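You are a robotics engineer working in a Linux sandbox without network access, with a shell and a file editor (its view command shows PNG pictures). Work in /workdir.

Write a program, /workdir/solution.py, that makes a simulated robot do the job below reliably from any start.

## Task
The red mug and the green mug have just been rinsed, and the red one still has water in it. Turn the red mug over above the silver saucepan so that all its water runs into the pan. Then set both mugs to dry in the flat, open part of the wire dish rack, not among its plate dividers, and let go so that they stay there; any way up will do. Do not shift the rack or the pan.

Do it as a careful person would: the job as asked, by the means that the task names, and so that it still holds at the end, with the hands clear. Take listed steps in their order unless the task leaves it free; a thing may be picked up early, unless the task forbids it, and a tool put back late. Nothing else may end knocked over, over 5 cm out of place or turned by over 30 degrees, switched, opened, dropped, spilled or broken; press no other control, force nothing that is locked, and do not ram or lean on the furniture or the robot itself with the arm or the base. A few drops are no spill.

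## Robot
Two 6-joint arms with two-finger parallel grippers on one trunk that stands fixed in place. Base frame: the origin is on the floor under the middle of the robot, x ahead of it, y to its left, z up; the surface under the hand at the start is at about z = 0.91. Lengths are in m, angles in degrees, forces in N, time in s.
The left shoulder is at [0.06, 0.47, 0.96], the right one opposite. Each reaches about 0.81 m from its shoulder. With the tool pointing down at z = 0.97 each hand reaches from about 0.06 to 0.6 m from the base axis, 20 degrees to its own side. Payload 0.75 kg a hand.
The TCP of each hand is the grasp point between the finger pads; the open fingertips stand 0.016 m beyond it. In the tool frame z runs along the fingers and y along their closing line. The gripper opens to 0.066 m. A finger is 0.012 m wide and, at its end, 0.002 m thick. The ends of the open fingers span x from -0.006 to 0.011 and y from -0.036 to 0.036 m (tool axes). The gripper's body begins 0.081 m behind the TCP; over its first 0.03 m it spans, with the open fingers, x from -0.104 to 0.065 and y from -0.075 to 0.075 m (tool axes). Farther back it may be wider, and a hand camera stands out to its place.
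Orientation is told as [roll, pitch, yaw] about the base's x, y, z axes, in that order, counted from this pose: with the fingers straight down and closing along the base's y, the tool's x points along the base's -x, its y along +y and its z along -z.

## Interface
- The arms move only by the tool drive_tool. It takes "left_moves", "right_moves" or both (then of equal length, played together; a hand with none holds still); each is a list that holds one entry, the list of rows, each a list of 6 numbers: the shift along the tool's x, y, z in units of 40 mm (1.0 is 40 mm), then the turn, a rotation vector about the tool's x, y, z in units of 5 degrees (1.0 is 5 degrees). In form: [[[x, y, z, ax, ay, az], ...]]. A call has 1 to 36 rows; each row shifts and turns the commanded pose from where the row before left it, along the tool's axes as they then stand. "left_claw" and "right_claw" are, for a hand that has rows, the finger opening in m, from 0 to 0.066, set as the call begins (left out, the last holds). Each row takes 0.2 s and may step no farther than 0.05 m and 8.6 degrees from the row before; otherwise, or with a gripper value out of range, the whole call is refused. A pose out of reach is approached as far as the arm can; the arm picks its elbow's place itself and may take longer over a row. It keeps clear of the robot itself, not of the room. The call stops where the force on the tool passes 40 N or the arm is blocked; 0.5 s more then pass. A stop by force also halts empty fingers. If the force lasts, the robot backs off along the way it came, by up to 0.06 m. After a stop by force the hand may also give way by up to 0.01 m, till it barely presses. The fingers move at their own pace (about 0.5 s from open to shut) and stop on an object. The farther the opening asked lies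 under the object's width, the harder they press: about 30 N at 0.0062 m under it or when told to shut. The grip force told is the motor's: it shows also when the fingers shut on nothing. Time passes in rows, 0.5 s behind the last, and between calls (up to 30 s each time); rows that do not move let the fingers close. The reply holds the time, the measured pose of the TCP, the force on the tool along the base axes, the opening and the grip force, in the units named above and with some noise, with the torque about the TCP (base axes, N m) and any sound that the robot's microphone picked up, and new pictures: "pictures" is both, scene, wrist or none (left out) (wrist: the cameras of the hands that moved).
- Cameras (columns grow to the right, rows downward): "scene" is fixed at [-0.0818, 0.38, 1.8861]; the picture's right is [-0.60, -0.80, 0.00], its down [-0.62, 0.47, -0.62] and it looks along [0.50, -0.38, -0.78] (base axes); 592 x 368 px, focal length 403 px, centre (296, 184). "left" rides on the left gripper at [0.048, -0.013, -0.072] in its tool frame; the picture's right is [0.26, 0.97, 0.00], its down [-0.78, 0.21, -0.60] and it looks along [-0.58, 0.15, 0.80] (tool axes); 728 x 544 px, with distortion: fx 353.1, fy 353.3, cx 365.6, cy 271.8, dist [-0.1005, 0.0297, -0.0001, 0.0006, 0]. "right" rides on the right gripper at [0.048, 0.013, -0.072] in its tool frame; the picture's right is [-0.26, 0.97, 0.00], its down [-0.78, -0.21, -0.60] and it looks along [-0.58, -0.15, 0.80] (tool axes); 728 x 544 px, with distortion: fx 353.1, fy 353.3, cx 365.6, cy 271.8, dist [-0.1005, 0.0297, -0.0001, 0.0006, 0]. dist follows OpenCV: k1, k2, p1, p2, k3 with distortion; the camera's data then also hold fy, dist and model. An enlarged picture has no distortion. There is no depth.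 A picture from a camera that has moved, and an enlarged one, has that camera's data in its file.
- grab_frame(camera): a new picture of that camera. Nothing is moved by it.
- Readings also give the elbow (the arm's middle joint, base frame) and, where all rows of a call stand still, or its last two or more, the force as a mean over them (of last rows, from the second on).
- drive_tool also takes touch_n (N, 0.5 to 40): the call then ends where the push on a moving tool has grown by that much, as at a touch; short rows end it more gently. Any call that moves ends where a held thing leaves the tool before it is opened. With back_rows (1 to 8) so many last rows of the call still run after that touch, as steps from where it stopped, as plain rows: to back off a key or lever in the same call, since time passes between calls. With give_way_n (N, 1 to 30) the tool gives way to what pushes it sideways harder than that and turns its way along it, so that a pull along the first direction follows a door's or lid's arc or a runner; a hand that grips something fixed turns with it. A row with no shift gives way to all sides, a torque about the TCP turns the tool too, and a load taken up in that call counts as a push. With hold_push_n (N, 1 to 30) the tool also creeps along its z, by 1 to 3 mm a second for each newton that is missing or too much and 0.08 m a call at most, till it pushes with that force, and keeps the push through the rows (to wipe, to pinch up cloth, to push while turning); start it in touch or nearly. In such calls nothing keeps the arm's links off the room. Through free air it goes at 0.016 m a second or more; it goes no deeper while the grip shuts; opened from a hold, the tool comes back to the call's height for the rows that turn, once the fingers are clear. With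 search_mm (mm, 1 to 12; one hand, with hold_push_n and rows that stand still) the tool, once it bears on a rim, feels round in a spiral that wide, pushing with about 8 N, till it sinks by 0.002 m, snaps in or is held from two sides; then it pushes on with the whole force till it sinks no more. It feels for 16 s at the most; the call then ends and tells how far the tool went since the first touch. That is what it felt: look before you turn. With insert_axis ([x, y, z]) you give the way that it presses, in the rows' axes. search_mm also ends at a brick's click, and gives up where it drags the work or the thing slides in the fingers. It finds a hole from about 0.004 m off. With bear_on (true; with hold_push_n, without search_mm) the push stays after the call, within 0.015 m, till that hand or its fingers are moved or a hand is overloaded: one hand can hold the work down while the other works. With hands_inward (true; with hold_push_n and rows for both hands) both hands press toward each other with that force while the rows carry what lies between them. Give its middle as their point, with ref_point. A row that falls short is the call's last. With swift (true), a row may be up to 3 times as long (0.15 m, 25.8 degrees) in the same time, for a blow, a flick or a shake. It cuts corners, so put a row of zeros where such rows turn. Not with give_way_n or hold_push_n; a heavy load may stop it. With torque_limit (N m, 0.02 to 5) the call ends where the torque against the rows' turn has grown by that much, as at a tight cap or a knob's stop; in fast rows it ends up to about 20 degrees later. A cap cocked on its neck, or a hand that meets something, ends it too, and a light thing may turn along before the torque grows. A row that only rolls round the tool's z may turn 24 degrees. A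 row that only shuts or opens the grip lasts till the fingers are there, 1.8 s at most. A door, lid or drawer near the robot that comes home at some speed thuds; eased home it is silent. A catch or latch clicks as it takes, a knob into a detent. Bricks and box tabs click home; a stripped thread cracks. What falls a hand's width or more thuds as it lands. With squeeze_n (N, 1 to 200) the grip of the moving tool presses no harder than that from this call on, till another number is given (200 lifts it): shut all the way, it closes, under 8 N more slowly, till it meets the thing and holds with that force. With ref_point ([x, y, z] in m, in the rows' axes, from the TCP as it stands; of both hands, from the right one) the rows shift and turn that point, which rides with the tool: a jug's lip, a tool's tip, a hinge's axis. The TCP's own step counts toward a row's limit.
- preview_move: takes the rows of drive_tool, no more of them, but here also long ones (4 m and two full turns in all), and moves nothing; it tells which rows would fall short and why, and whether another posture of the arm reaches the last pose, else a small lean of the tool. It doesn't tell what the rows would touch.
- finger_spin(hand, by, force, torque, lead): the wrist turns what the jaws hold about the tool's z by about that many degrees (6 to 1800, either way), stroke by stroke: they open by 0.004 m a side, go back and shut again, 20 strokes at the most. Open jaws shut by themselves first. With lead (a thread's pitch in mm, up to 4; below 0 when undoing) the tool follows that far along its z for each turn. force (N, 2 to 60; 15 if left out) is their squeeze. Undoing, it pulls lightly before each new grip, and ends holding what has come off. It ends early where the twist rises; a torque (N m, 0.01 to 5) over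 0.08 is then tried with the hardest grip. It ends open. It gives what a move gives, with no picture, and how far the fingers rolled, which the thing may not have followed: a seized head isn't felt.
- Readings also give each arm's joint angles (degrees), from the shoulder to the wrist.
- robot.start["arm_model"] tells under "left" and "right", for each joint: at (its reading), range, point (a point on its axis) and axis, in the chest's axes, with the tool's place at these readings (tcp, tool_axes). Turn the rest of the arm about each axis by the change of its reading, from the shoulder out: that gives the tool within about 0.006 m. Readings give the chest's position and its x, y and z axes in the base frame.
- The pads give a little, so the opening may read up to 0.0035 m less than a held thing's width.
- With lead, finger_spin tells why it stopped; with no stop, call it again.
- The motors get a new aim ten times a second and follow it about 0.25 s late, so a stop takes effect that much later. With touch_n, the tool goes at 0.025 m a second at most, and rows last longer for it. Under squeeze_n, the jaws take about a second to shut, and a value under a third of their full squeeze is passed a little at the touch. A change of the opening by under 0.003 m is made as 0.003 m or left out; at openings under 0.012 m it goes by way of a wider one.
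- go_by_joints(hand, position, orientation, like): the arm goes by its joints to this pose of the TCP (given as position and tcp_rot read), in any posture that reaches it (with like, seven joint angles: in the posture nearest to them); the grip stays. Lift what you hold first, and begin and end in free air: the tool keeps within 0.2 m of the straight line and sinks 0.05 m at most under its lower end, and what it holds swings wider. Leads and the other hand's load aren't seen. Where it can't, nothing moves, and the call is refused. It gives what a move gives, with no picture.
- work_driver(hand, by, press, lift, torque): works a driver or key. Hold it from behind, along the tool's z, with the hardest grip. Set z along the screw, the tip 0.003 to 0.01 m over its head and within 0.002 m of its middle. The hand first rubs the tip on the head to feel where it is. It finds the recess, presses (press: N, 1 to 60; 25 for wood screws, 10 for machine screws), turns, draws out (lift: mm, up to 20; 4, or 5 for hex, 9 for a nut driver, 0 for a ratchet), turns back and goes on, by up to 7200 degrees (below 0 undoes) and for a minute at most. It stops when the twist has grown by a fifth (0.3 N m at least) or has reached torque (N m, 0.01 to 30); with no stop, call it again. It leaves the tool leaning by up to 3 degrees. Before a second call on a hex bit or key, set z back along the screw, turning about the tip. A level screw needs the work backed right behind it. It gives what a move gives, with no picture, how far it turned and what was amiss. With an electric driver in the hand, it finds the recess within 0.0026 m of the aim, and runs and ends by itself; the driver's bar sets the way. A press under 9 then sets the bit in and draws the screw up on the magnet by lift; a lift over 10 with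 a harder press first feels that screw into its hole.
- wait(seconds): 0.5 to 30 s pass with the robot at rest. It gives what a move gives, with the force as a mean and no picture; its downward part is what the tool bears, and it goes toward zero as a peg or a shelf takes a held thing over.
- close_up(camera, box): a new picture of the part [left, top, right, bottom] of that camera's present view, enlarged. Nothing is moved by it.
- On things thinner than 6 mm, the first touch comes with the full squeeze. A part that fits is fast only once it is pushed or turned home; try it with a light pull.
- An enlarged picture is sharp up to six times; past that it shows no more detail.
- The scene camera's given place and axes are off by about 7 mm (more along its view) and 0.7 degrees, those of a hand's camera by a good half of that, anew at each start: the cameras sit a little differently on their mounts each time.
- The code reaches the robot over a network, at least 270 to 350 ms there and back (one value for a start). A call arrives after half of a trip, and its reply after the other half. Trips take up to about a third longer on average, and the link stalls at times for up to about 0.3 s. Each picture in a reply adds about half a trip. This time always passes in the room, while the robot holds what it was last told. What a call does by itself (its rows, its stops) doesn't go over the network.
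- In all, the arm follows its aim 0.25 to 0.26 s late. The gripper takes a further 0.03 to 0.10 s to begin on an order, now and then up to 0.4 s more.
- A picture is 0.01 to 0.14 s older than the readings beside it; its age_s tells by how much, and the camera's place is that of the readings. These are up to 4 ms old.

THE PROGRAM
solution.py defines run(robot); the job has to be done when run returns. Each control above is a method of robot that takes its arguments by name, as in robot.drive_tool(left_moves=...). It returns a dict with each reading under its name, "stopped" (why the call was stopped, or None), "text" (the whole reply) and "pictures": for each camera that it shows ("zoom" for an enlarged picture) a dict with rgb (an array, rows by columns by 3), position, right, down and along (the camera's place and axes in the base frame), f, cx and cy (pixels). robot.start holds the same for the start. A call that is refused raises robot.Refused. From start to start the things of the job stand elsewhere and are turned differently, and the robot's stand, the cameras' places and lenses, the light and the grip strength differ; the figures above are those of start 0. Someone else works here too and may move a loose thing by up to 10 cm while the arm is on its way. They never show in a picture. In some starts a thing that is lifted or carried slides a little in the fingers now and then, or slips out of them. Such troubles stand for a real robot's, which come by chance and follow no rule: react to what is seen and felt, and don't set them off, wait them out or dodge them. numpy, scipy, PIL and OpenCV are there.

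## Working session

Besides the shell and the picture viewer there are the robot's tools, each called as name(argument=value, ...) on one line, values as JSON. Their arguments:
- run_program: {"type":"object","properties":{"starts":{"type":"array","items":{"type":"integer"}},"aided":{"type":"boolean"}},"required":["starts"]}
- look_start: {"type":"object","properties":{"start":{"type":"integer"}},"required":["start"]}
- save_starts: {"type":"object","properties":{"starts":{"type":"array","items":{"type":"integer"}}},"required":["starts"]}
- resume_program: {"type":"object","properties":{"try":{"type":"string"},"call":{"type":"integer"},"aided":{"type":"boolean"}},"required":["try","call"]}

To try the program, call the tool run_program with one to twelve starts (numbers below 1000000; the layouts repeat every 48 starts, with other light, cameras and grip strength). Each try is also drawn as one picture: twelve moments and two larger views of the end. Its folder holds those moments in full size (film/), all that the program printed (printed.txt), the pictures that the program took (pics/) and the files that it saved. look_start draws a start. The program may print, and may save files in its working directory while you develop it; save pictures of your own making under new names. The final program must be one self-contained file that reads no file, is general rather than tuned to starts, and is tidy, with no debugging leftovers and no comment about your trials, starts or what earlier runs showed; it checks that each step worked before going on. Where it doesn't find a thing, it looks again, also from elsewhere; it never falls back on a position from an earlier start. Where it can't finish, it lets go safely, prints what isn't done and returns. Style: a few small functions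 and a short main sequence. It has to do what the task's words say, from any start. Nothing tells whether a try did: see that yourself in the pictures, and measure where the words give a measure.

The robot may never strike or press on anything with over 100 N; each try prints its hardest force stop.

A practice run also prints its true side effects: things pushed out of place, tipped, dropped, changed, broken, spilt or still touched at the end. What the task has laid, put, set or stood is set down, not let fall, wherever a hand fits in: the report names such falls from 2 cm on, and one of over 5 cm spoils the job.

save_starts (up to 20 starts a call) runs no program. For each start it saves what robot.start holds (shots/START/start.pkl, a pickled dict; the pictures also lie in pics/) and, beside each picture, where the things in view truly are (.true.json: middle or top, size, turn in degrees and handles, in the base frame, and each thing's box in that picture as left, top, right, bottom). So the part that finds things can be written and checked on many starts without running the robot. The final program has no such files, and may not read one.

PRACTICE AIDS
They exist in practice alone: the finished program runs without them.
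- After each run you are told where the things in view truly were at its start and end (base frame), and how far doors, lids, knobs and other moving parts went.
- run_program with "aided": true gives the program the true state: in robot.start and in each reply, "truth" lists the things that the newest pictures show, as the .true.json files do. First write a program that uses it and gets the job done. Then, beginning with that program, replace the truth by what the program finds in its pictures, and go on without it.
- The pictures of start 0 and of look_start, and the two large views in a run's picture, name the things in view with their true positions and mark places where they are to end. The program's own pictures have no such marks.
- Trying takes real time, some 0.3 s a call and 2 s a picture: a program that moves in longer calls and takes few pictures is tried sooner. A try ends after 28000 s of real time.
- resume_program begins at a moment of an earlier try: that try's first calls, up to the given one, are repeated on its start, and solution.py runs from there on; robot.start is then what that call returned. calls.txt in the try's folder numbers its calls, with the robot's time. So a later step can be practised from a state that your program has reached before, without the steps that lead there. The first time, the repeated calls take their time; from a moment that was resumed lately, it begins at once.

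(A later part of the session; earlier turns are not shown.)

```bash
cd /workdir && ls -la . src dev old && cat src/a_geometry.py src/b_vision.py
```

```text
.:
total 48
drwxr-xr-x  10 agent agent 4096 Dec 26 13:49 .
drwxr-xr-x  22 root  root  4096 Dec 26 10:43 ..
drwxr-xr-x   2 agent agent 4096 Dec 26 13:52 dev
-rw-r--r--   1 agent agent  568 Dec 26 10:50 montage.py
drwxr-xr-x   2 agent agent 4096 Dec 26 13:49 old
drwxr-xr-x   2 agent agent 4096 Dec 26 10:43 pics
drwxr-xr-x  39 agent agent 4096 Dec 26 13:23 runs
drwxr-xr-x 102 agent agent 4096 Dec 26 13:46 shots
-rw-r--r--   1 agent agent  933 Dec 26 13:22 solution.py
drwxr-xr-x   2 agent agent 4096 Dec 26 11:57 src
drwxr-xr-x   3 agent agent 4096 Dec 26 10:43 start0
drwxr-xr-x   2 agent agent 4096 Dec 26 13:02 v

dev:
total 566780
drwxr-xr-x  2 agent agent      4096 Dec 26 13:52 .
drwxr-xr-x 10 agent agent      4096 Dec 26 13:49 ..
-rw-r--r--  1 agent agent      1197 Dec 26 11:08 base.py
-rw-r--r--  1 agent agent     39987 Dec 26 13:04 err.pkl
-rw-r--r--  1 agent agent      2723 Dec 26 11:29 exp_grip.py
-rw-r--r--  1 agent agent      2166 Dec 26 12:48 exp_slip.py
-rw-r--r--  1 agent agent 425374164 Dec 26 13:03 hand.pkl
-rw-r--r--  1 agent agent      2534 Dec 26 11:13 kin0.py
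-rw-r--r--  1 agent agent       268 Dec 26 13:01 l_calls.py
-rw-r--r--  1 agent agent      1744 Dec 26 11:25 lib.py
-rw-r--r--  1 agent agent      1171 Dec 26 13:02 m1.py
-rw-r--r--  1 agent agent      1184 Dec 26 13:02 m2.py
-rw-r--r--  1 agent agent      2088 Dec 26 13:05 rk.py
-rw-r--r--  1 agent agent 154848157 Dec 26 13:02 survey.pkl
-rw-r--r--  1 agent agent       663 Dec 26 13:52 t_coarse.py
-rw-r--r--  1 agent agent      1249 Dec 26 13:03 t_err.py
-rw-r--r--  1 agent agent      1195 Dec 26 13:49 t_loc.py
-rw-r--r--  1 agent agent      1142 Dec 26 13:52 t_neg.py
-rw-r--r--  1 agent agent      1118 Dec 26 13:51 t_ph.py
-rw-r--r--  1 agent agent       930 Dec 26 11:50 t_plan.py
-rw-r--r--  1 agent agent       789 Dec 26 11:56 t_plan2.py
-rw-r--r--  1 agent agent      3242 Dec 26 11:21 t_rack.py
-rw-r--r--  1 agent agent      2854 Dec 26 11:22 t_rack2.py
-rw-r--r--  1 agent agent       924 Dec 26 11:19 t_ridge.py
-rw-r--r--  1 agent agent       699 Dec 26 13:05 t_rk.py
-rw-r--r--  1 agent agent      2077 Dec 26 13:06 t_rk2.py
-rw-r--r--  1 agent agent       784 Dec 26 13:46 t_rk3.py
-rw-r--r--  1 agent agent      2467 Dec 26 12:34 tail.py
-rw-r--r--  1 agent agent      1191 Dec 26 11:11 viz.py

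old:
total 56
drwxr-xr-x  2 agent agent  4096 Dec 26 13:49 .
drwxr-xr-x 10 agent agent  4096 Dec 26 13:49 ..
-rw-r--r--  1 agent agent  2097 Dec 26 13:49 a_geometry.py
-rw-r--r--  1 agent agent 13889 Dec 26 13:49 b_vision.py
-rw-r--r--  1 agent agent  5346 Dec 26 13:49 c_arm.py
-rw-r--r--  1 agent agent  9582 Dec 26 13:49 d_plan.py
-rw-r--r--  1 agent agent  5866 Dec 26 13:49 e_job.py

src:
total 56
drwxr-xr-x  2 agent agent  4096 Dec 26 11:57 .
drwxr-xr-x 10 agent agent  4096 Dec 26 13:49 ..
-rw-r--r--  1 agent agent  3026 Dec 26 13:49 a_geometry.py
-rw-r--r--  1 agent agent 14528 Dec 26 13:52 b_vision.py
-rw-r--r--  1 agent agent  5346 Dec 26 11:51 c_arm.py
-rw-r--r--  1 agent agent  9582 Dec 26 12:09 d_plan.py
-rw-r--r--  1 agent agent  5866 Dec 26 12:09 e_job.py
"""Empty the red mug into the saucepan, then stand the red and the green mug in the dish rack.

Poses are 4 x 4 matrices in the base frame; lengths are in metres and angles in degrees.
"""
import cv2
import numpy as np
from scipy.ndimage import distance_transform_edt, map_coordinates
from scipy.spatial.transform import Rotation

COUNTER = 0.91
MUG_R, MUG_H, MUG_WALL = 0.039, 0.095, 0.004
PAN_R, PAN_H = 0.09, 0.105
RACK_FLOOR, RACK_FLAT = 0.024, -0.08

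inv, norm = np.linalg.inv, np.linalg.norm


class Setback(Exception):
    """A step went wrong; a new attempt may put it right."""


# ---------------------------------------------------------------- geometry

def shift(x=0.0, y=0.0, z=0.0):
    pose = np.tile(np.eye(4), np.broadcast(x, y, z).shape + (1, 1))
    pose[..., 0, 3], pose[..., 1, 3], pose[..., 2, 3] = x, y, z
    return pose


def turn(axis, angle):
    i, j = {"x": (1, 2), "y": (2, 0), "z": (0, 1)}[axis]
    angle = np.radians(angle)
    pose = np.tile(np.eye(4), np.shape(angle) + (1, 1))
    pose[..., i, i] = pose[..., j, j] = np.cos(angle)
    pose[..., j, i], pose[..., i, j] = np.sin(angle), -np.sin(angle)
    return pose


def twist(step):
    """The pose for a shift and a rotation vector in radians."""
    pose = shift(*step.T[:3])
    pose[..., :3, :3] = Rotation.from_rotvec(step[..., 3:]).as_matrix()
    return pose


def untwist(pose):
    return np.r_[pose[:3, 3], Rotation.from_matrix(pose[:3, :3]).as_rotvec()]


def apply(pose, points):
    return np.asarray(points) @ np.swapaxes(pose[..., :3, :3], -1, -2) + pose[..., None, :3, 3]


def heading(pose):
    return np.degrees(np.arctan2(pose[..., 1, 0], pose[..., 0, 0]))


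def tilt(pose):
    return np.degrees(np.arccos(np.clip(pose[..., 2, 2], -1, 1)))


def upright(x, y, yaw=0.0, z=COUNTER):
    return shift(x, y, z) @ turn("z", yaw)


def wrap(angle):
    return (angle + 180) % 360 - 180


def ring(radius, z, angles):
    angles = np.radians(angles)
    return np.stack(np.broadcast_arrays(radius * np.cos(angles), radius * np.sin(angles), z), -1)


def segment(a, b, spacing):
    return np.linspace(a, b, int(np.linalg.norm(np.subtract(b, a)) / spacing) + 2)


def breed(cost, bounds, count):
    """Search the box `bounds` for the row of least cost by breeding the best trials."""
    random = np.random.default_rng(0)
    low, high = np.array(bounds, float).T
    trials = random.uniform(low, high, (4 * count, len(low)))
    for spread in np.geomspace(0.2, 0.01, 12):
        best = trials[np.argsort(cost(trials))[:60]]
        trials = np.tile(best, (count // 60, 1))
        trials[60:] = np.clip(trials[60:] + spread * (high - low) * random.normal(size=trials[60:].shape), low, high)
    return best[0]


def peaks(poses, scores, count, apart):
    """The best rated poses, each at least `apart` from the others."""
    best = []
    for _ in range(count):
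        best.append(poses[scores.argmax()])
        scores = np.where(norm(poses[:, :3, 3] - best[-1][:3, 3], axis=1) < apart, -1, scores)
    return best


# ---------------------------------------------------------------- pictures

class View:
    """A picture together with the camera that took it."""

    def __init__(self, picture, offset=0.0):
        self.rgb = picture["rgb"].astype(np.float32)
        self.eye = np.add(picture["position"], offset)
        self.axes = np.array([picture["right"], picture["down"], picture["along"]])
        self.pose = np.vstack([np.c_[self.axes.T, self.eye], [0, 0, 0, 1]])
        self.focal = np.array([picture["f"], picture.get("fy", picture["f"])])
        self.middle = np.array([picture["cx"], picture["cy"]]) - 0.5
        self.dist = picture.get("dist", np.zeros(5))

    def project(self, points):
        ray = (points - self.eye) @ self.axes.T
        flat = ray[..., :2] / np.maximum(ray[..., 2:], 1e-3)
        r2 = np.minimum((flat ** 2).sum(-1, keepdims=True), 4)
        return self.middle + self.focal * flat * (1 + self.dist[0] * r2 + self.dist[1] * r2 ** 2)

    def shows(self, points):
        pixels = self.project(points)
        return ((pixels >= 0) & (pixels < self.rgb.shape[1::-1])).all(-1)

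    def sample(self, image, points):
        return lookup(image, self.project(points))

    def scale(self, pose):
        """Pixels per metre at that place."""
        return self.focal[0] / norm(pose[:3, 3] - self.eye)


def lookup(image, pixels):
    return map_coordinates(image, [pixels[..., 1], pixels[..., 0]], order=1)


def blur(image, sigma):
    return cv2.GaussianBlur(image, (0, 0), sigma)


def floor_grid(near, span, step):
    """Points around the pose `near` and at its height, rows along y and columns along x."""
    offsets = np.arange(-span, span + step / 2, step)
    return near[:3, 3] + np.stack(np.broadcast_arrays(offsets, offsets[:, None], 0.0), -1)


def fit_outline(view, respond, outline, pose, slack, reaches):
    """Move `pose` till its outline lies on the picture's features.

    outline(eye) gives points, their tangents and a point on the inner side of each, in the thing's
    frame; respond(pixels) rates the pixels of short lines across the outline; slack is how far the
    pose is expected to be off (x, y, z, then degrees about them). Returns the pose, and the numbers
    of outline points that were matched and that lie in the picture.
    """
    prior, weight = pose, 1 / np.r_[slack[:3], np.radians(slack[3:])] ** 2
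    for reach in reaches:
        points, tangents, inner = outline(apply(inv(pose), view.eye)[0])
        seen = view.shows(apply(pose, points))
        points, tangents, inner = points[seen], tangents[seen], inner[seen]
        if len(points) < 10:
            return prior, 0, len(points)
        pixels = view.project(apply(pose, points))
        along = view.project(apply(pose, points + 1e-4 * tangents)) - pixels
        across = along[:, ::-1] * [1, -1] / (norm(along, axis=1, keepdims=True) + 1e-9)
        across *= np.where(((view.project(apply(pose, inner)) - pixels) * across).sum(1) < 0, -1, 1)[:, None]
        steps = np.arange(-reach, reach + 0.1, 0.25)
        response = respond(pixels[:, None] + steps[:, None] * across[:, None], across[:, None])
        best = (response * (1 - 0.3 * (steps / reach) ** 2)).argmax(1)
        offset, strength = steps[best], np.clip(response[np.arange(len(best)), best], 0, 1)
        strength = strength * (np.abs(offset) < reach) * (strength > 0.3)
        slopes = np.stack([((view.project(apply(pose @ twist(1e-5 * axis), points)) - pixels) * across).sum(1) / 1e-5
                           for axis in np.eye(6)], 1)
        step, drift = np.zeros(6), untwist(inv(prior) @ pose)
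        for width in np.geomspace(reach, max(reach / 4, 0.7), 5):
            trust = 0.1 * strength / (1 + ((offset - slopes @ step) / width) ** 2) ** 2
            step = np.linalg.solve(slopes.T * trust @ slopes + np.diag(weight), slopes.T @ (trust * offset) - weight * drift)
        pose = pose @ twist(step)
    return pose, int(((strength > 0) & (np.abs(offset - slopes @ step) < 1.5)).sum()), len(points)


def onto_plane(view, pose, height, level):
    """Slide a pose along the line of sight till it stands on `level`; `height` is its best seen height."""
    ray = apply(pose, [0, 0, height])[0] - view.eye
    x, y, _ = view.eye + ray * (level + height - view.eye[2]) / ray[2]
    return upright(x, y, heading(pose), level)


# ---------------------------------------------------------------- mugs

HANDLE = np.array([[0.040, 0, 0.079], [0.050, 0, 0.081], [0.060, 0, 0.079], [0.068, 0, 0.072], [0.072, 0, 0.063],
                   [0.072, 0, 0.053], [0.068, 0, 0.043], [0.060, 0, 0.034], [0.050, 0, 0.028], [0.040, 0, 0.025]])
LIP_R, LIP_Z, FOOT_R, FOOT_Z = 0.0372, 0.0948, 0.038, 0.004


def glaze(view, colour):
    """How much each pixel looks like the mug's outside, from 0 to 1."""
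    r, g, b = np.moveaxis(blur(view.rgb, 0.7), 2, 0)
    if colour == "red":
        return np.clip(((r - np.maximum(g, b)) / (r + g + 25) - 0.10) / 0.22, 0, 1)
    return np.clip(((g - np.maximum(r, b)) / (r + g + 25) + 0.01) / 0.11, 0, 1)


def mug_outline(eye):
    facing = np.degrees(np.arctan2(eye[1], eye[0]))
    half = np.degrees(np.arccos(min(1, MUG_R / np.hypot(*eye[:2]))))
    curves = []
    for radius, z, angles, inward in (
            (LIP_R, LIP_Z, np.arange(0, 360, 4), (0.002, 0)),
            (MUG_R - 0.0003, MUG_H - 0.001, np.arange(half + 5, 355 - half, 5), (-0.002, 0)),
            (FOOT_R, FOOT_Z, np.arange(8 - half, half - 8, 5), (0, 0.005))):
        angles = angles + facing
        curves.append([ring(radius, z, angles), ring(1, 0, angles + 90), ring(radius + inward[0], z + inward[1], angles)])
    heights = np.linspace(0.01, MUG_H - 0.005, 28)
    for angle in (facing - half, facing + half) if half > 20 else ():
        curves.append([ring(MUG_R, heights, angle), ring(0, 1 + 0 * heights, angle), ring(MUG_R - 0.005, heights, angle)])
    return [np.vstack(part) for part in zip(*curves)]


def fit_mug(view, colour, pose, slack):
    image = glaze(view, colour)
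    scale = view.scale(pose @ shift(z=MUG_H))

    def respond(pixels, across):
        return (lookup(image, pixels + across) - lookup(image, pixels - across)) / 0.6

    reaches = [max(2.5, scale * metres) for metres in (0.008, 0.006, 0.004, 0.003, 0.002, 0.0015, 0.001, 0.001)]
    return fit_outline(view, respond, mug_outline, pose, slack, reaches)


def search_mug(view, colour, near, span):
    """Poses around `near`, and how much each shows a coloured wall under a pale opening."""
    image, light = glaze(view, colour), view.rgb.min(2)
    grid = floor_grid(near, span, 0.005).reshape(-1, 3)
    toward = view.eye - grid
    poses = shift(*grid.T) @ turn("z", np.degrees(np.arctan2(toward[:, 1], toward[:, 0])))
    wall = np.vstack([ring(MUG_R, z, np.arange(-50, 51, 25)) for z in (0.03, 0.055, 0.075, 0.088)])
    opening = ring(0.024, MUG_H, np.arange(0, 360, 45))
    beside = np.vstack([ring(MUG_R + 0.012, z, [-90, 90]) for z in (0.04, 0.065, 0.09)])
    wall, opening, beside = (apply(poses, part) for part in (wall, opening, beside))
    coloured = view.sample(image, wall).sum(1) / np.maximum(view.shows(wall).sum(1), 12)
    pale = (np.clip(view.sample(light, opening) / 50, 0, 1) * (1 - view.sample(image, opening))).mean(1)
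    return poses, coloured * pale * (1 - view.sample(image, beside).mean(1))


def aim_handle(view, colour, pose, known=None):
    """Turn a mug's pose about its axis so that x points to the handle. Returns the pose and the evidence for it."""
    image, lit = glaze(view, colour), (view.rgb.max(2) > 45).astype(np.float32)
    yaws = np.arange(0, 360, 2.0)
    bar = np.vstack([segment(a, b, 0.004) + [0, side, 0] for a, b in zip(HANDLE, HANDLE[1:]) for side in (-0.004, 0.004)])
    points = apply(turn("z", yaws), bar)
    sight = apply(inv(pose), view.eye)[0] - points
    free = np.ones(points.shape[:2], bool)
    for z in np.linspace(0, MUG_H, 20):
        crossing = points + sight * (z - points[..., 2:]) / sight[..., 2:]
        free &= np.hypot(crossing[..., 0], crossing[..., 1]) > MUG_R + 0.002
    points = apply(pose, points.reshape(-1, 3)).reshape(points.shape)
    coloured = view.sample(image, points)
    score = ((coloured - 0.4 * np.maximum(coloured, view.sample(lit, points))) * free).mean(1)
    score = np.convolve(np.r_[score[-2:], score, score[:2]], np.ones(5) / 5, "valid")
    if known is not None:
        score = score + 0.02 * np.cos(np.radians(yaws + heading(pose) - known))
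    return pose @ turn("z", yaws[score.argmax()]), score.max()


# ---------------------------------------------------------------- saucepan

PAN_HANDLE = segment([0.10, 0, 0.098], [0.25, 0, 0.128], 0.01)


def edge_field(view, near):
    """Brightness gradient, scaled so that a clear edge has length 1."""
    sigma = max(0.8, 0.002 * view.scale(near))
    light = blur(np.log(view.rgb.mean(2) + 15), sigma)
    gy, gx = np.gradient(light * sigma / 0.06)
    size = np.sqrt(1 + gx ** 2 + gy ** 2)
    return gx / size, gy / size


def edge_match(view, field, points, tangents):
    """From 1 where the picture has an edge along the tangent to -1 where it has one across it."""
    pixels = view.project(points)
    along = view.project(points + 1e-3 * tangents) - pixels
    along /= norm(along, axis=-1, keepdims=True) + 1e-9
    gx, gy = (lookup(part, pixels) for part in field)
    return (gx * along[..., 1] - gy * along[..., 0]) ** 2 - (gx * along[..., 0] + gy * along[..., 1]) ** 2


def search_pan(view, near, span):
    """Poses around `near`, and how much each shows a colourless round rim of the pan's size."""
    field, angles = edge_field(view, near), np.arange(0, 360, 7.5)
    grid = floor_grid(near, span, 0.004).reshape(-1, 1, 3)
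    rim = edge_match(view, field, grid + ring(PAN_R - 0.001, PAN_H, angles), ring(1, 0, angles + 90))
    chroma = (view.rgb.max(2) - view.rgb.min(2)) / (view.rgb.max(2) + 20)
    tinted = view.sample(chroma, grid + ring(0.06, PAN_H, angles[::4])).mean(1)
    return shift(*grid[:, 0].T), rim.mean(1) - np.maximum(tinted - 0.25, 0)


def locate_pan(view, near, span):
    """The pan's pose, with x toward its handle; None if it isn't there."""
    poses, scores = search_pan(view, near, span)
    poses = poses[scores.argmax()] @ turn("z", np.arange(0, 360, 1.0))
    bar = np.vstack([PAN_HANDLE + [0, y, 0] for y in np.linspace(-0.009, 0.009, 7)])
    match = edge_match(view, edge_field(view, near), apply(poses, bar), poses[:, None, :3, 0])
    return poses[match.mean(1).argmax()] if scores.max() > 0.4 else None


# ---------------------------------------------------------------- dish rack
# Its frame: x along the long side, y from the flat part toward the plate dividers.

def rack_wires():
    wires = []
    for x, y, z in ((0.206, 0.1565, 0.122), (0.204, 0.1555, 0.0735), (0.200, 0.151, 0.022)):
        wires += [([0.025 - x, s * y, z], [x - 0.025, s * y, z]) for s in (-1, 1)]
        wires += [([s * x, 0.025 - y, z], [s * x, y - 0.025, z]) for s in (-1, 1)]
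    wires += [([x, -0.135, 0.022], [x, 0.135, 0.022]) for x in (*np.linspace(-0.1735, 0.0945, 10), 0.144, 0.1735)]
    wires += [([-0.19, y, 0.0195], [0.19, y, 0.0195]) for y in (-0.0875, -0.003, 0.0995)]
    wires += [([x, 0.012, 0.097], [x, 0.088, 0.097]) for x in np.linspace(-0.167, 0.101, 10)]
    return np.array(wires)


def wire_points(spacing):
    runs = [segment(a, b, spacing) for a, b in rack_wires()]
    return np.vstack(runs), np.vstack([np.tile((run[-1] - run[0]) / norm(run[-1] - run[0]), (len(run), 1)) for run in runs])


def wire_field(view, near):
    """Thin lines that are greyer than the warm counter around them, from -1 to 1."""
    sigma = max(0.7, 0.0015 * view.scale(near))
    cool = (view.rgb[..., 2] - view.rgb[..., 0]) / (view.rgb[..., 2] + view.rgb[..., 0] + 20)
    line = blur(cool, sigma) - blur(cool, 2.5 * sigma)
    return np.tanh(line / np.sqrt(blur(line ** 2, 6 * sigma) + 0.003 ** 2))


def search_rack(view, near, span):
    """Poses around `near`, each with the yaw at which the wires match best, and that match."""
    step, margin = 0.003, 88
    image, points = wire_field(view, near), wire_points(step)[0]
    grid = floor_grid(near, span + margin * step, step)
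    layers = np.round(points[:, 2] / 0.01)
    plans = {layer: view.sample(image, grid + [0, 0, points[layers == layer, 2].mean()]) for layer in set(layers)}
    best, best_yaw = -1.0, 0.0
    for yaw in np.arange(0, 360, 1.5):
        cells = np.round(apply(turn("z", yaw), points) / step).astype(int) + margin
        score = 0
        for layer, plan in plans.items():
            stencil = np.zeros((2 * margin + 1,) * 2, np.float32)
            stencil[cells[layers == layer, 1], cells[layers == layer, 0]] = 1 / len(points)
            score = score + cv2.matchTemplate(plan, stencil, cv2.TM_CCORR)
        best, best_yaw = np.maximum(score, best), np.where(score > best, yaw, best_yaw)
    x, y, z = grid[margin:-margin, margin:-margin].reshape(-1, 3).T
    return upright(x, y, best_yaw.ravel(), z), best.ravel()


def fit_rack(view, starts):
    """The best fit from these starts, or from a wire or half a turn beside it. Returns its match and pose."""
    image, (points, tangents) = wire_field(view, starts[0]), wire_points(0.008)
    reaches = [max(2, view.scale(starts[0]) * metres) for metres in (0.008, 0.006, 0.005, 0.004, 0.003, 0.003)]
    best = -1, None
    for _ in range(4):
        before = best
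        for start in starts:
            pose = fit_outline(view, lambda pixels, _: lookup(image, pixels), lambda _: (points, tangents, points),
                               start, [0.025, 0.025, 0.025, 2, 2, 2], reaches)[0]
            wires = apply(pose, points)
            match = view.sample(image, wires).sum() / max(view.shows(wires).sum(), 0.6 * len(points))
            best = (match, pose) if match > best[0] else best
        if best is before:
            break
        starts = [best[1] @ shift(x) for x in (-0.06, -0.03, 0.03, 0.06)] + [best[1] @ turn("z", 180) @ shift(x) for x in (0, 0.012)]
    return best


def track_rack(view, rack):
    """As fit_rack, for a hand's camera, which may point several degrees beside its readings."""
    image, points = blur(wire_field(view, rack), 1.5), wire_points(0.02)[0]

    def poses(steps):
        return shift(*view.eye) @ twist(steps) @ shift(*-view.eye) @ rack

    step = breed(lambda steps: -view.sample(image, apply(poses(steps), points)).mean(1), [(-0.035, 0.035)] * 3 + [(-0.11, 0.11)] * 3, 1800)
    return fit_rack(view, [poses(step)])
```

```bash
cd /workdir && cat src/c_arm.py src/d_plan.py
```

```text
# ---------------------------------------------------------------- arms
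# Joints: base yaw, upper arm and forearm from the vertical, forearm roll, wrist bend, tool roll.

UPPER_ARM, FOREARM, HAND = 0.3059, 0.300, 0.1997
DOWN = turn("y", 180)
ROW_SHIFT, ROW_TURN = 0.04, np.radians(5)


def forward(shoulder, joints):
    yaw, upper, fore, roll, bend, spin = np.moveaxis(joints, -1, 0)
    elbow = shift(*shoulder) @ turn("z", yaw) @ turn("y", upper) @ shift(z=UPPER_ARM) @ turn("y", fore - upper)
    return elbow @ shift(z=FOREARM) @ turn("z", roll) @ turn("y", bend) @ turn("z", spin) @ shift(z=HAND)


def inverse(shoulder, tool):
    """Joints for tool poses, and how far each is from the nearest limit (below 0: out of reach)."""
    x, y, z = np.moveaxis(tool[..., :3, 3] - HAND * tool[..., :3, 2] - shoulder, -1, 0)
    out, far = np.hypot(x, y), np.sqrt(x * x + y * y + z * z)

    def corner(a, b, opposite):
        return np.degrees(np.arccos(np.clip((a * a + b * b - opposite ** 2) / (2 * a * b), -1, 1)))

    yaw = np.degrees(np.arctan2(y, x))
    upper = np.degrees(np.arctan2(out, z)) - corner(UPPER_ARM, far, FOREARM)
    elbow = 180 - corner(UPPER_ARM, FOREARM, far)
    wrist = turn("y", -upper - elbow) @ turn("z", -yaw) @ tool
    roll = np.degrees(np.arctan2(wrist[..., 1, 2], wrist[..., 0, 2]))
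    spin = np.degrees(np.arctan2(wrist[..., 2, 1], -wrist[..., 2, 0]))
    bend = tilt(wrist)
    short = 300 * np.maximum(far - UPPER_ARM - FOREARM, 0)
    room = np.min([110 - np.abs(yaw), upper + 35, 78 - upper, elbow - 10 - short, 140 - elbow,
                   172 - np.abs(roll), 172 - np.abs(spin), bend - 10, 124 - bend], 0)
    return np.stack([yaw, upper, upper + elbow, roll, bend, spin], -1), room


def between(a, b, metres, degrees):
    """Poses from a (left out) straight to b, in steps no longer than these."""
    step = untwist(inv(a) @ b)
    count = max(1, int(np.ceil(max(norm(step[:3]) / metres, np.degrees(norm(step[3:])) / degrees))))
    return [a @ twist(step * (i + 1) / count) for i in range(count)]


class Arm:
    """`goal` is where the tool should be, `aim` what the soft joints are told for that, `tool` where it is."""

    def __init__(self, robot, side):
        self.robot, self.side = robot, side
        self.shoulder = np.add(robot.start["arm_model"][side]["point"][1], robot.start["chest position"])
        self.read(robot.start)
        self.goal = self.aim = self.tool
        self.bias = np.zeros(6)
        self.mount = inv(self.tool) @ View(robot.start["pictures"][side]).pose
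        self.aside = forward(self.shoulder, self.joints(self.tool) + [80 if side == "left" else -80, 0, 0, 0, 0, 0])

    def read(self, reply):
        self.reply = reply
        roll, pitch, yaw = reply[self.side + "_tcp_rot"]
        self.tool = shift(*reply[self.side + "_position"]) @ turn("z", yaw) @ turn("y", pitch) @ turn("x", roll) @ DOWN
        self.width = reply[self.side + "_gripper_width"]

    def joints(self, pose):
        return inverse(self.shoulder, np.asarray(pose))[0]

    def follow(self, poses, metres=0.03, degrees=6.0, claw=None, **options):
        """Drive through the poses. False if the arm was stopped or fell short on the way."""
        path = [self.aim]
        for pose in forward(self.shoulder, self.joints(poses) + self.bias):
            path += between(path[-1], pose, metres, degrees)
        rows = [(untwist(inv(a) @ b) / np.repeat([ROW_SHIFT, ROW_TURN], 3)).tolist() for a, b in zip(path, path[1:])]
        if claw is not None:
            options[self.side + "_claw"] = claw
        for first in range(0, len(rows), 36):
            self.read(self.robot.drive_tool(**{self.side + "_moves": [rows[first:first + 36]]}, **options))
            if self.reply["stopped"] or "out of reach" in self.reply["text"]:
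                print("STOP", self.side, self.reply["stopped"], [l for l in self.reply["text"].split("\n") if "reach" in l])
                self.goal, self.aim, self.bias = self.tool, self.tool, np.zeros(6)
                return False
        self.goal, self.aim = poses[-1], path[-1]
        return True

    def settle(self, tolerance=0.002):
        """Make up for sag and friction till the tool is where it should be."""
        for _ in range(3):
            if norm(self.goal[:3, 3] - self.tool[:3, 3]) < tolerance:
                break
            self.bias = np.clip(self.bias + 0.8 * (self.joints(self.goal) - self.joints(self.tool)), -6, 6)
            self.follow([self.goal] * 2)

    def swing(self, target, level=None, **options):
        """Go joint by joint. `level` is a direction in the tool's frame that is kept from swaying on the way."""
        a, b = self.joints([self.goal, target])
        poses = forward(self.shoulder, np.linspace(a, b, int(np.abs(b - a).max() / 4) + 2))
        if level is not None:
            axes = poses[:, :3, :3] @ level
            for pose, axis, wanted in zip(poses, axes, np.linspace(axes[0], axes[-1], len(axes))):
                wrist = pose[:3, 3] - HAND * pose[:3, 2]
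                pose[:3, :3] = Rotation.align_vectors([wanted], [axis])[0].as_matrix() @ pose[:3, :3]
                pose[:3, 3] = wrist + HAND * pose[:3, 2]
        return self.follow(poses[1:], **options)

    def look(self):
        return View(self.robot.grab_frame(camera=self.side)["pictures"][self.side])


# ---------------------------------------------------------------- planning
# Moving things are sets of balls (x, y, z, radius); standing things are solid under their top.

HAND_BALLS = np.array(
    [(0, side * y, z, r) for side in (-1, 1)
     for y, z, r in ((0.019, 0.009, 0.008), (0.022, -0.01, 0.013), (0.027, -0.033, 0.02), (0.03, -0.058, 0.027))]
    + [(0.005, y, -0.089, 0.028) for y in (-0.058, -0.02, 0.02, 0.058)]
    + [(0.054, -0.015, -0.085, 0.018), (0.054, 0.015, -0.085, 0.018), (-0.065, 0, -0.12, 0.03), (-0.095, 0, -0.12, 0.032),
       (0, 0, -0.14, 0.04), (0, 0, -0.2, 0.045)])
MUG_BALLS = np.array([(*point, 0.004) for z in (0.004, MUG_H - 0.004) for point in ring(0.035, z, np.arange(0, 360, 30))]
                     + [(0, 0, z, MUG_R) for z in (0.039, 0.056)] + [(*point, 0.007) for point in HANDLE[1:-1:2]])
CARRY_HEIGHT, OVERTURNED = 0.155, 145.0
CELL, CORNER = 0.005, np.array([0.1, -0.6, COUNTER])


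def top_surface(name):
    if name == "rack":
        dividers = np.vstack([segment([-0.167, y, 0.099], [0.101, y, 0.099], 0.003) for y in np.arange(-0.003, 0.1, 0.003)])
        return np.vstack([dividers, wire_points(0.003)[0] + [0, 0, 0.002]])
    radius, height, handle = (PAN_R, PAN_H, PAN_HANDLE) if name == "pan" else (MUG_R, MUG_H, HANDLE)
    body = ring(np.linspace(0, radius, 30)[:, None], height, np.arange(0, 360, 2)).reshape(-1, 3)
    bar = [segment(a, b, 0.003) + [0.004, y, 0.005] for a, b in zip(handle, handle[1:]) for y in (-0.008, -0.004, 0, 0.004, 0.008)]
    return np.vstack([body, *bar])


def distance_field(places):
    """The distance to the nearest of these things, on a grid over the counter; below 0 inside them."""
    top = np.zeros((190, 240))
    for name, pose in places.items():
        points = apply(pose, top_surface(name)) - CORNER
        points = points[points[:, 2] > RACK_FLOOR + 0.01]
        cells = np.clip(np.round(points[:, :2] / CELL).astype(int), 0, np.array(top.shape) - 1)
        np.maximum.at(top, tuple(cells.T), points[:, 2])
    solid = np.arange(50) * CELL < top[..., None]
    return (distance_transform_edt(~solid) - distance_transform_edt(solid)) * CELL


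def gap(field, poses, balls):
    cells = np.moveaxis((apply(poses, balls[:, :3]) - CORNER) / CELL, -1, 0)
    return (map_coordinates(field, cells, order=1, mode="nearest") - balls[:, 3]).min(-1)


def lowest(poses, balls):
    return (apply(poses, balls[:, :3])[..., 2] - balls[:, 3]).min(-1)


def optimise(rate, bounds, count=1500):
    """Search the box `bounds` by breeding the best trials. None if none of them keeps all its margins.

    rate takes one column per parameter and gives margins (rows by anything; 0 is the limit, 1 is
    comfortable) and a cost for each row.
    """
    random = np.random.default_rng(0)
    low, high = np.array(bounds, float).T
    trials = random.uniform(low, high, (4 * count, len(low)))
    for spread in np.geomspace(0.2, 0.01, 12):
        margins, cost = rate(*trials.T[..., None])
        least = np.stack([margin.min(1) for margin in margins], 1)
        order = np.argsort(np.where(least > 0, np.exp(-2 * np.abs(least)), 3 - 2 * least).sum(1) + cost[:, 0])
        best, feasible = trials[order[:60]], least[order[0]].min() > 0
        DEBUG.update(least=least[order[0]], cost=cost[order[0], 0], best=best[0])
        trials = np.tile(best, (count // 60, 1))
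        trials[60:] = np.clip(trials[60:] + spread * (high - low) * random.normal(size=trials[60:].shape), low, high)
    return best[0] if feasible else None
DEBUG = {}


def reach_margins(arm, tools):
    joints, room = inverse(arm.shoulder, tools)
    return [room / 10, (60 - np.abs(np.diff(joints, axis=-2)).max(-1)) / 20]


def bearing(arm, pose):
    return np.degrees(np.arctan2(pose[..., 1, 3] - arm.shoulder[1], pose[..., 0, 3] - arm.shoulder[0]))


def plan_look(arm, target, distance, aside=0.0):
    """A tool pose whose camera sees the target from above, clear of the fingers."""
    def pose(azimuth, slant, far):
        sight = shift(*target) @ turn("z", bearing(arm, shift(*target)) + azimuth) @ turn("y", -slant)
        return sight @ shift(z=far * distance) @ turn("y", -14) @ DOWN @ turn("z", 90) @ inv(arm.mount)

    def rate(azimuth, slant, far):
        tools = pose(azimuth, slant, far)
        margins = [inverse(arm.shoulder, tools)[1] / 10, (lowest(tools, HAND_BALLS) - COUNTER - CARRY_HEIGHT) / 0.02]
        return margins, ((azimuth - aside) / 30) ** 2 + ((slant - 25) / 40) ** 2 + 4 * (far - 1) ** 2

    return pose(*optimise(rate, [(-50, 50), (15, 75), (0.8, 3)], 300))


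def pinch(azimuth, side, lean):
    """The tool in a mug's frame, pinching the wall at the rim and leaning along it."""
    tip = shift(0.0003 * lean, np.sign(side) * 0.036, MUG_H - 0.028 + 0.00026 * lean)
    return turn("z", azimuth) @ tip @ turn("y", -lean) @ DOWN @ shift(-0.0025, 0, -0.016)


def way_in(mug, grasp):
    """Tool poses from a distance at which the camera sees the whole mug down to the pinch."""
    return shift(z=[0.03, 0.024, 0.012, 0]) @ mug @ grasp @ shift(z=[-0.065, -0.025, 0, 0])


def way_up(arm, spot, back, low_pitch=0.0, high_pitch=0.0):
    """Mug poses from a spot to carrying height; drawing back and pitching the mug keep far spots in reach."""
    rise = np.linspace(0, 1, 7)
    pitch = low_pitch + (high_pitch - low_pitch) * np.minimum(1.5 * rise, 1)
    height = (COUNTER + CARRY_HEIGHT - spot[..., 2, 3]) * rise + MUG_R * np.sin(np.radians(pitch))
    facing = upright(spot[..., 0, 3], spot[..., 1, 3], bearing(arm, spot), spot[..., 2, 3])
    return facing @ shift(-back * rise ** 2, 0, height) @ turn("y", -pitch) @ inv(facing) @ spot


class Putting:
    """Standing a held mug somewhere in a rectangle of `frame`."""

    def __init__(self, arm, frame, half_x, half_y, cost):
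        self.arm, self.frame, self.cost = arm, frame, cost
        self.bounds = [(-half_x, half_x), (-half_y, half_y), (-170, 170), (0, 0.12), (0, 12), (0, 30)]

    def path(self, grasp, x, y, azimuth, *way):
        spot = self.frame @ shift(x, y)
        yaw = bearing(self.arm, spot) + azimuth - heading(grasp @ DOWN)
        return way_up(self.arm, upright(spot[..., 0, 3], spot[..., 1, 3], yaw, spot[..., 2, 3]), *way)

    def rate(self, field, grasp, x, y, azimuth, back, low_pitch, high_pitch):
        mugs = self.path(grasp, x, y, azimuth, back, low_pitch, high_pitch)
        margins = [(gap(field, mugs, MUG_BALLS) - 0.006) / 0.01, (gap(field, mugs @ grasp, HAND_BALLS) - 0.006) / 0.015]
        return margins + reach_margins(self.arm, mugs @ grasp), self.cost(x, y) + back + low_pitch / 40 + high_pitch / 200


class Pouring:
    """Turning a held mug over, with its lowest lip away from the fingers and above the pan's middle."""
    bounds = [(-200, 200), (-150, 150), (0, 150), (-20, 60), (0, 0.15)]

    def __init__(self, arm, pan):
        self.arm, self.pan = arm, pan

    def path(self, grasp, azimuth, swerve, first_lip, last_lip, back, steps=13):
        part = np.linspace(0, 1, steps)
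        ahead = heading(grasp @ DOWN)
        side = np.sign((turn("z", -ahead) @ grasp)[..., 1, 3])
        lip = ahead - side * (first_lip + (last_lip - first_lip) * part)
        short = back * np.interp(part, [0, 0.28, 0.55], [1, 0.2, 0])
        mugs = (upright(*self.pan[:2, 3], bearing(self.arm, self.pan)) @ shift(-short) @ turn("z", azimuth + swerve * part)
                @ shift(-0.01) @ turn("y", OVERTURNED * part) @ shift(-MUG_R, 0, -MUG_H) @ turn("z", -lip))
        floor = np.interp(part, [0, 0.3], [CARRY_HEIGHT, PAN_H + 0.03])
        lift = np.maximum(floor - lowest(mugs, MUG_BALLS), CARRY_HEIGHT - lowest(mugs @ grasp, HAND_BALLS))
        return shift(z=COUNTER + lift) @ mugs

    def rate(self, field, grasp, *columns):
        mugs = self.path(grasp, *columns)
        rim = ring(MUG_R, MUG_H, np.arange(0, 360, 10))
        heights = apply(mugs[:, 4:10], rim)[..., 2]
        lips = rim[heights.argmin(-1)]
        fingers = (norm(lips - grasp[..., :3, 3], axis=-1) - 0.05) / 0.015
        handle = (norm(lips - HANDLE[0], axis=-1) - 0.018) / 0.012
        travel = np.abs(np.diff(self.arm.joints(mugs @ grasp), axis=1)).max(-1).sum(1, keepdims=True)
        drop = heights.min(-1).mean(1, keepdims=True) - COUNTER - PAN_H
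        return reach_margins(self.arm, mugs @ grasp) + [fingers, handle], 8 * drop + travel / 400 + 2 * columns[-1]


def plan_grasp(arm, mug, field, purpose):
    """A pinch that serves the purpose too, and the mug's way up. None if there is none."""
    def grasp_for(azimuth, side, lean):
        return pinch(bearing(arm, mug) + azimuth - heading(mug), side, lean)

    def rate(azimuth, side, lean, back, *rest):
        grasp, mugs = grasp_for(azimuth, side, lean), way_up(arm, mug, back)
        from_handle = np.abs(wrap(heading(grasp @ DOWN) + np.sign(side) * (90 + lean / 3))) - 35 - lean / 3
        mug_gap = gap(field, mugs, MUG_BALLS)
        margins, cost = purpose.rate(field, grasp, *rest)
        tools = np.concatenate([way_in(mug, grasp), mugs @ grasp], 1)
        margins += reach_margins(arm, tools) + [
            from_handle / 15, (gap(field, tools, HAND_BALLS) - 0.006) / 0.015,
            (mug_gap - np.minimum(mug_gap[:, :1], 0.02) + 0.01) / 0.008]
        return margins, cost + back + (lean / 60) ** 2

    best = optimise(rate, [(-170, 170), (-1, 1), (0, 35), (0, 0.12)] + purpose.bounds)
    return None if best is None else (grasp_for(*best[:3]), best[3])


def plan_use(grasp, field, purpose):
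    return optimise(lambda *columns: purpose.rate(field, grasp, *columns), purpose.bounds, 600)
```

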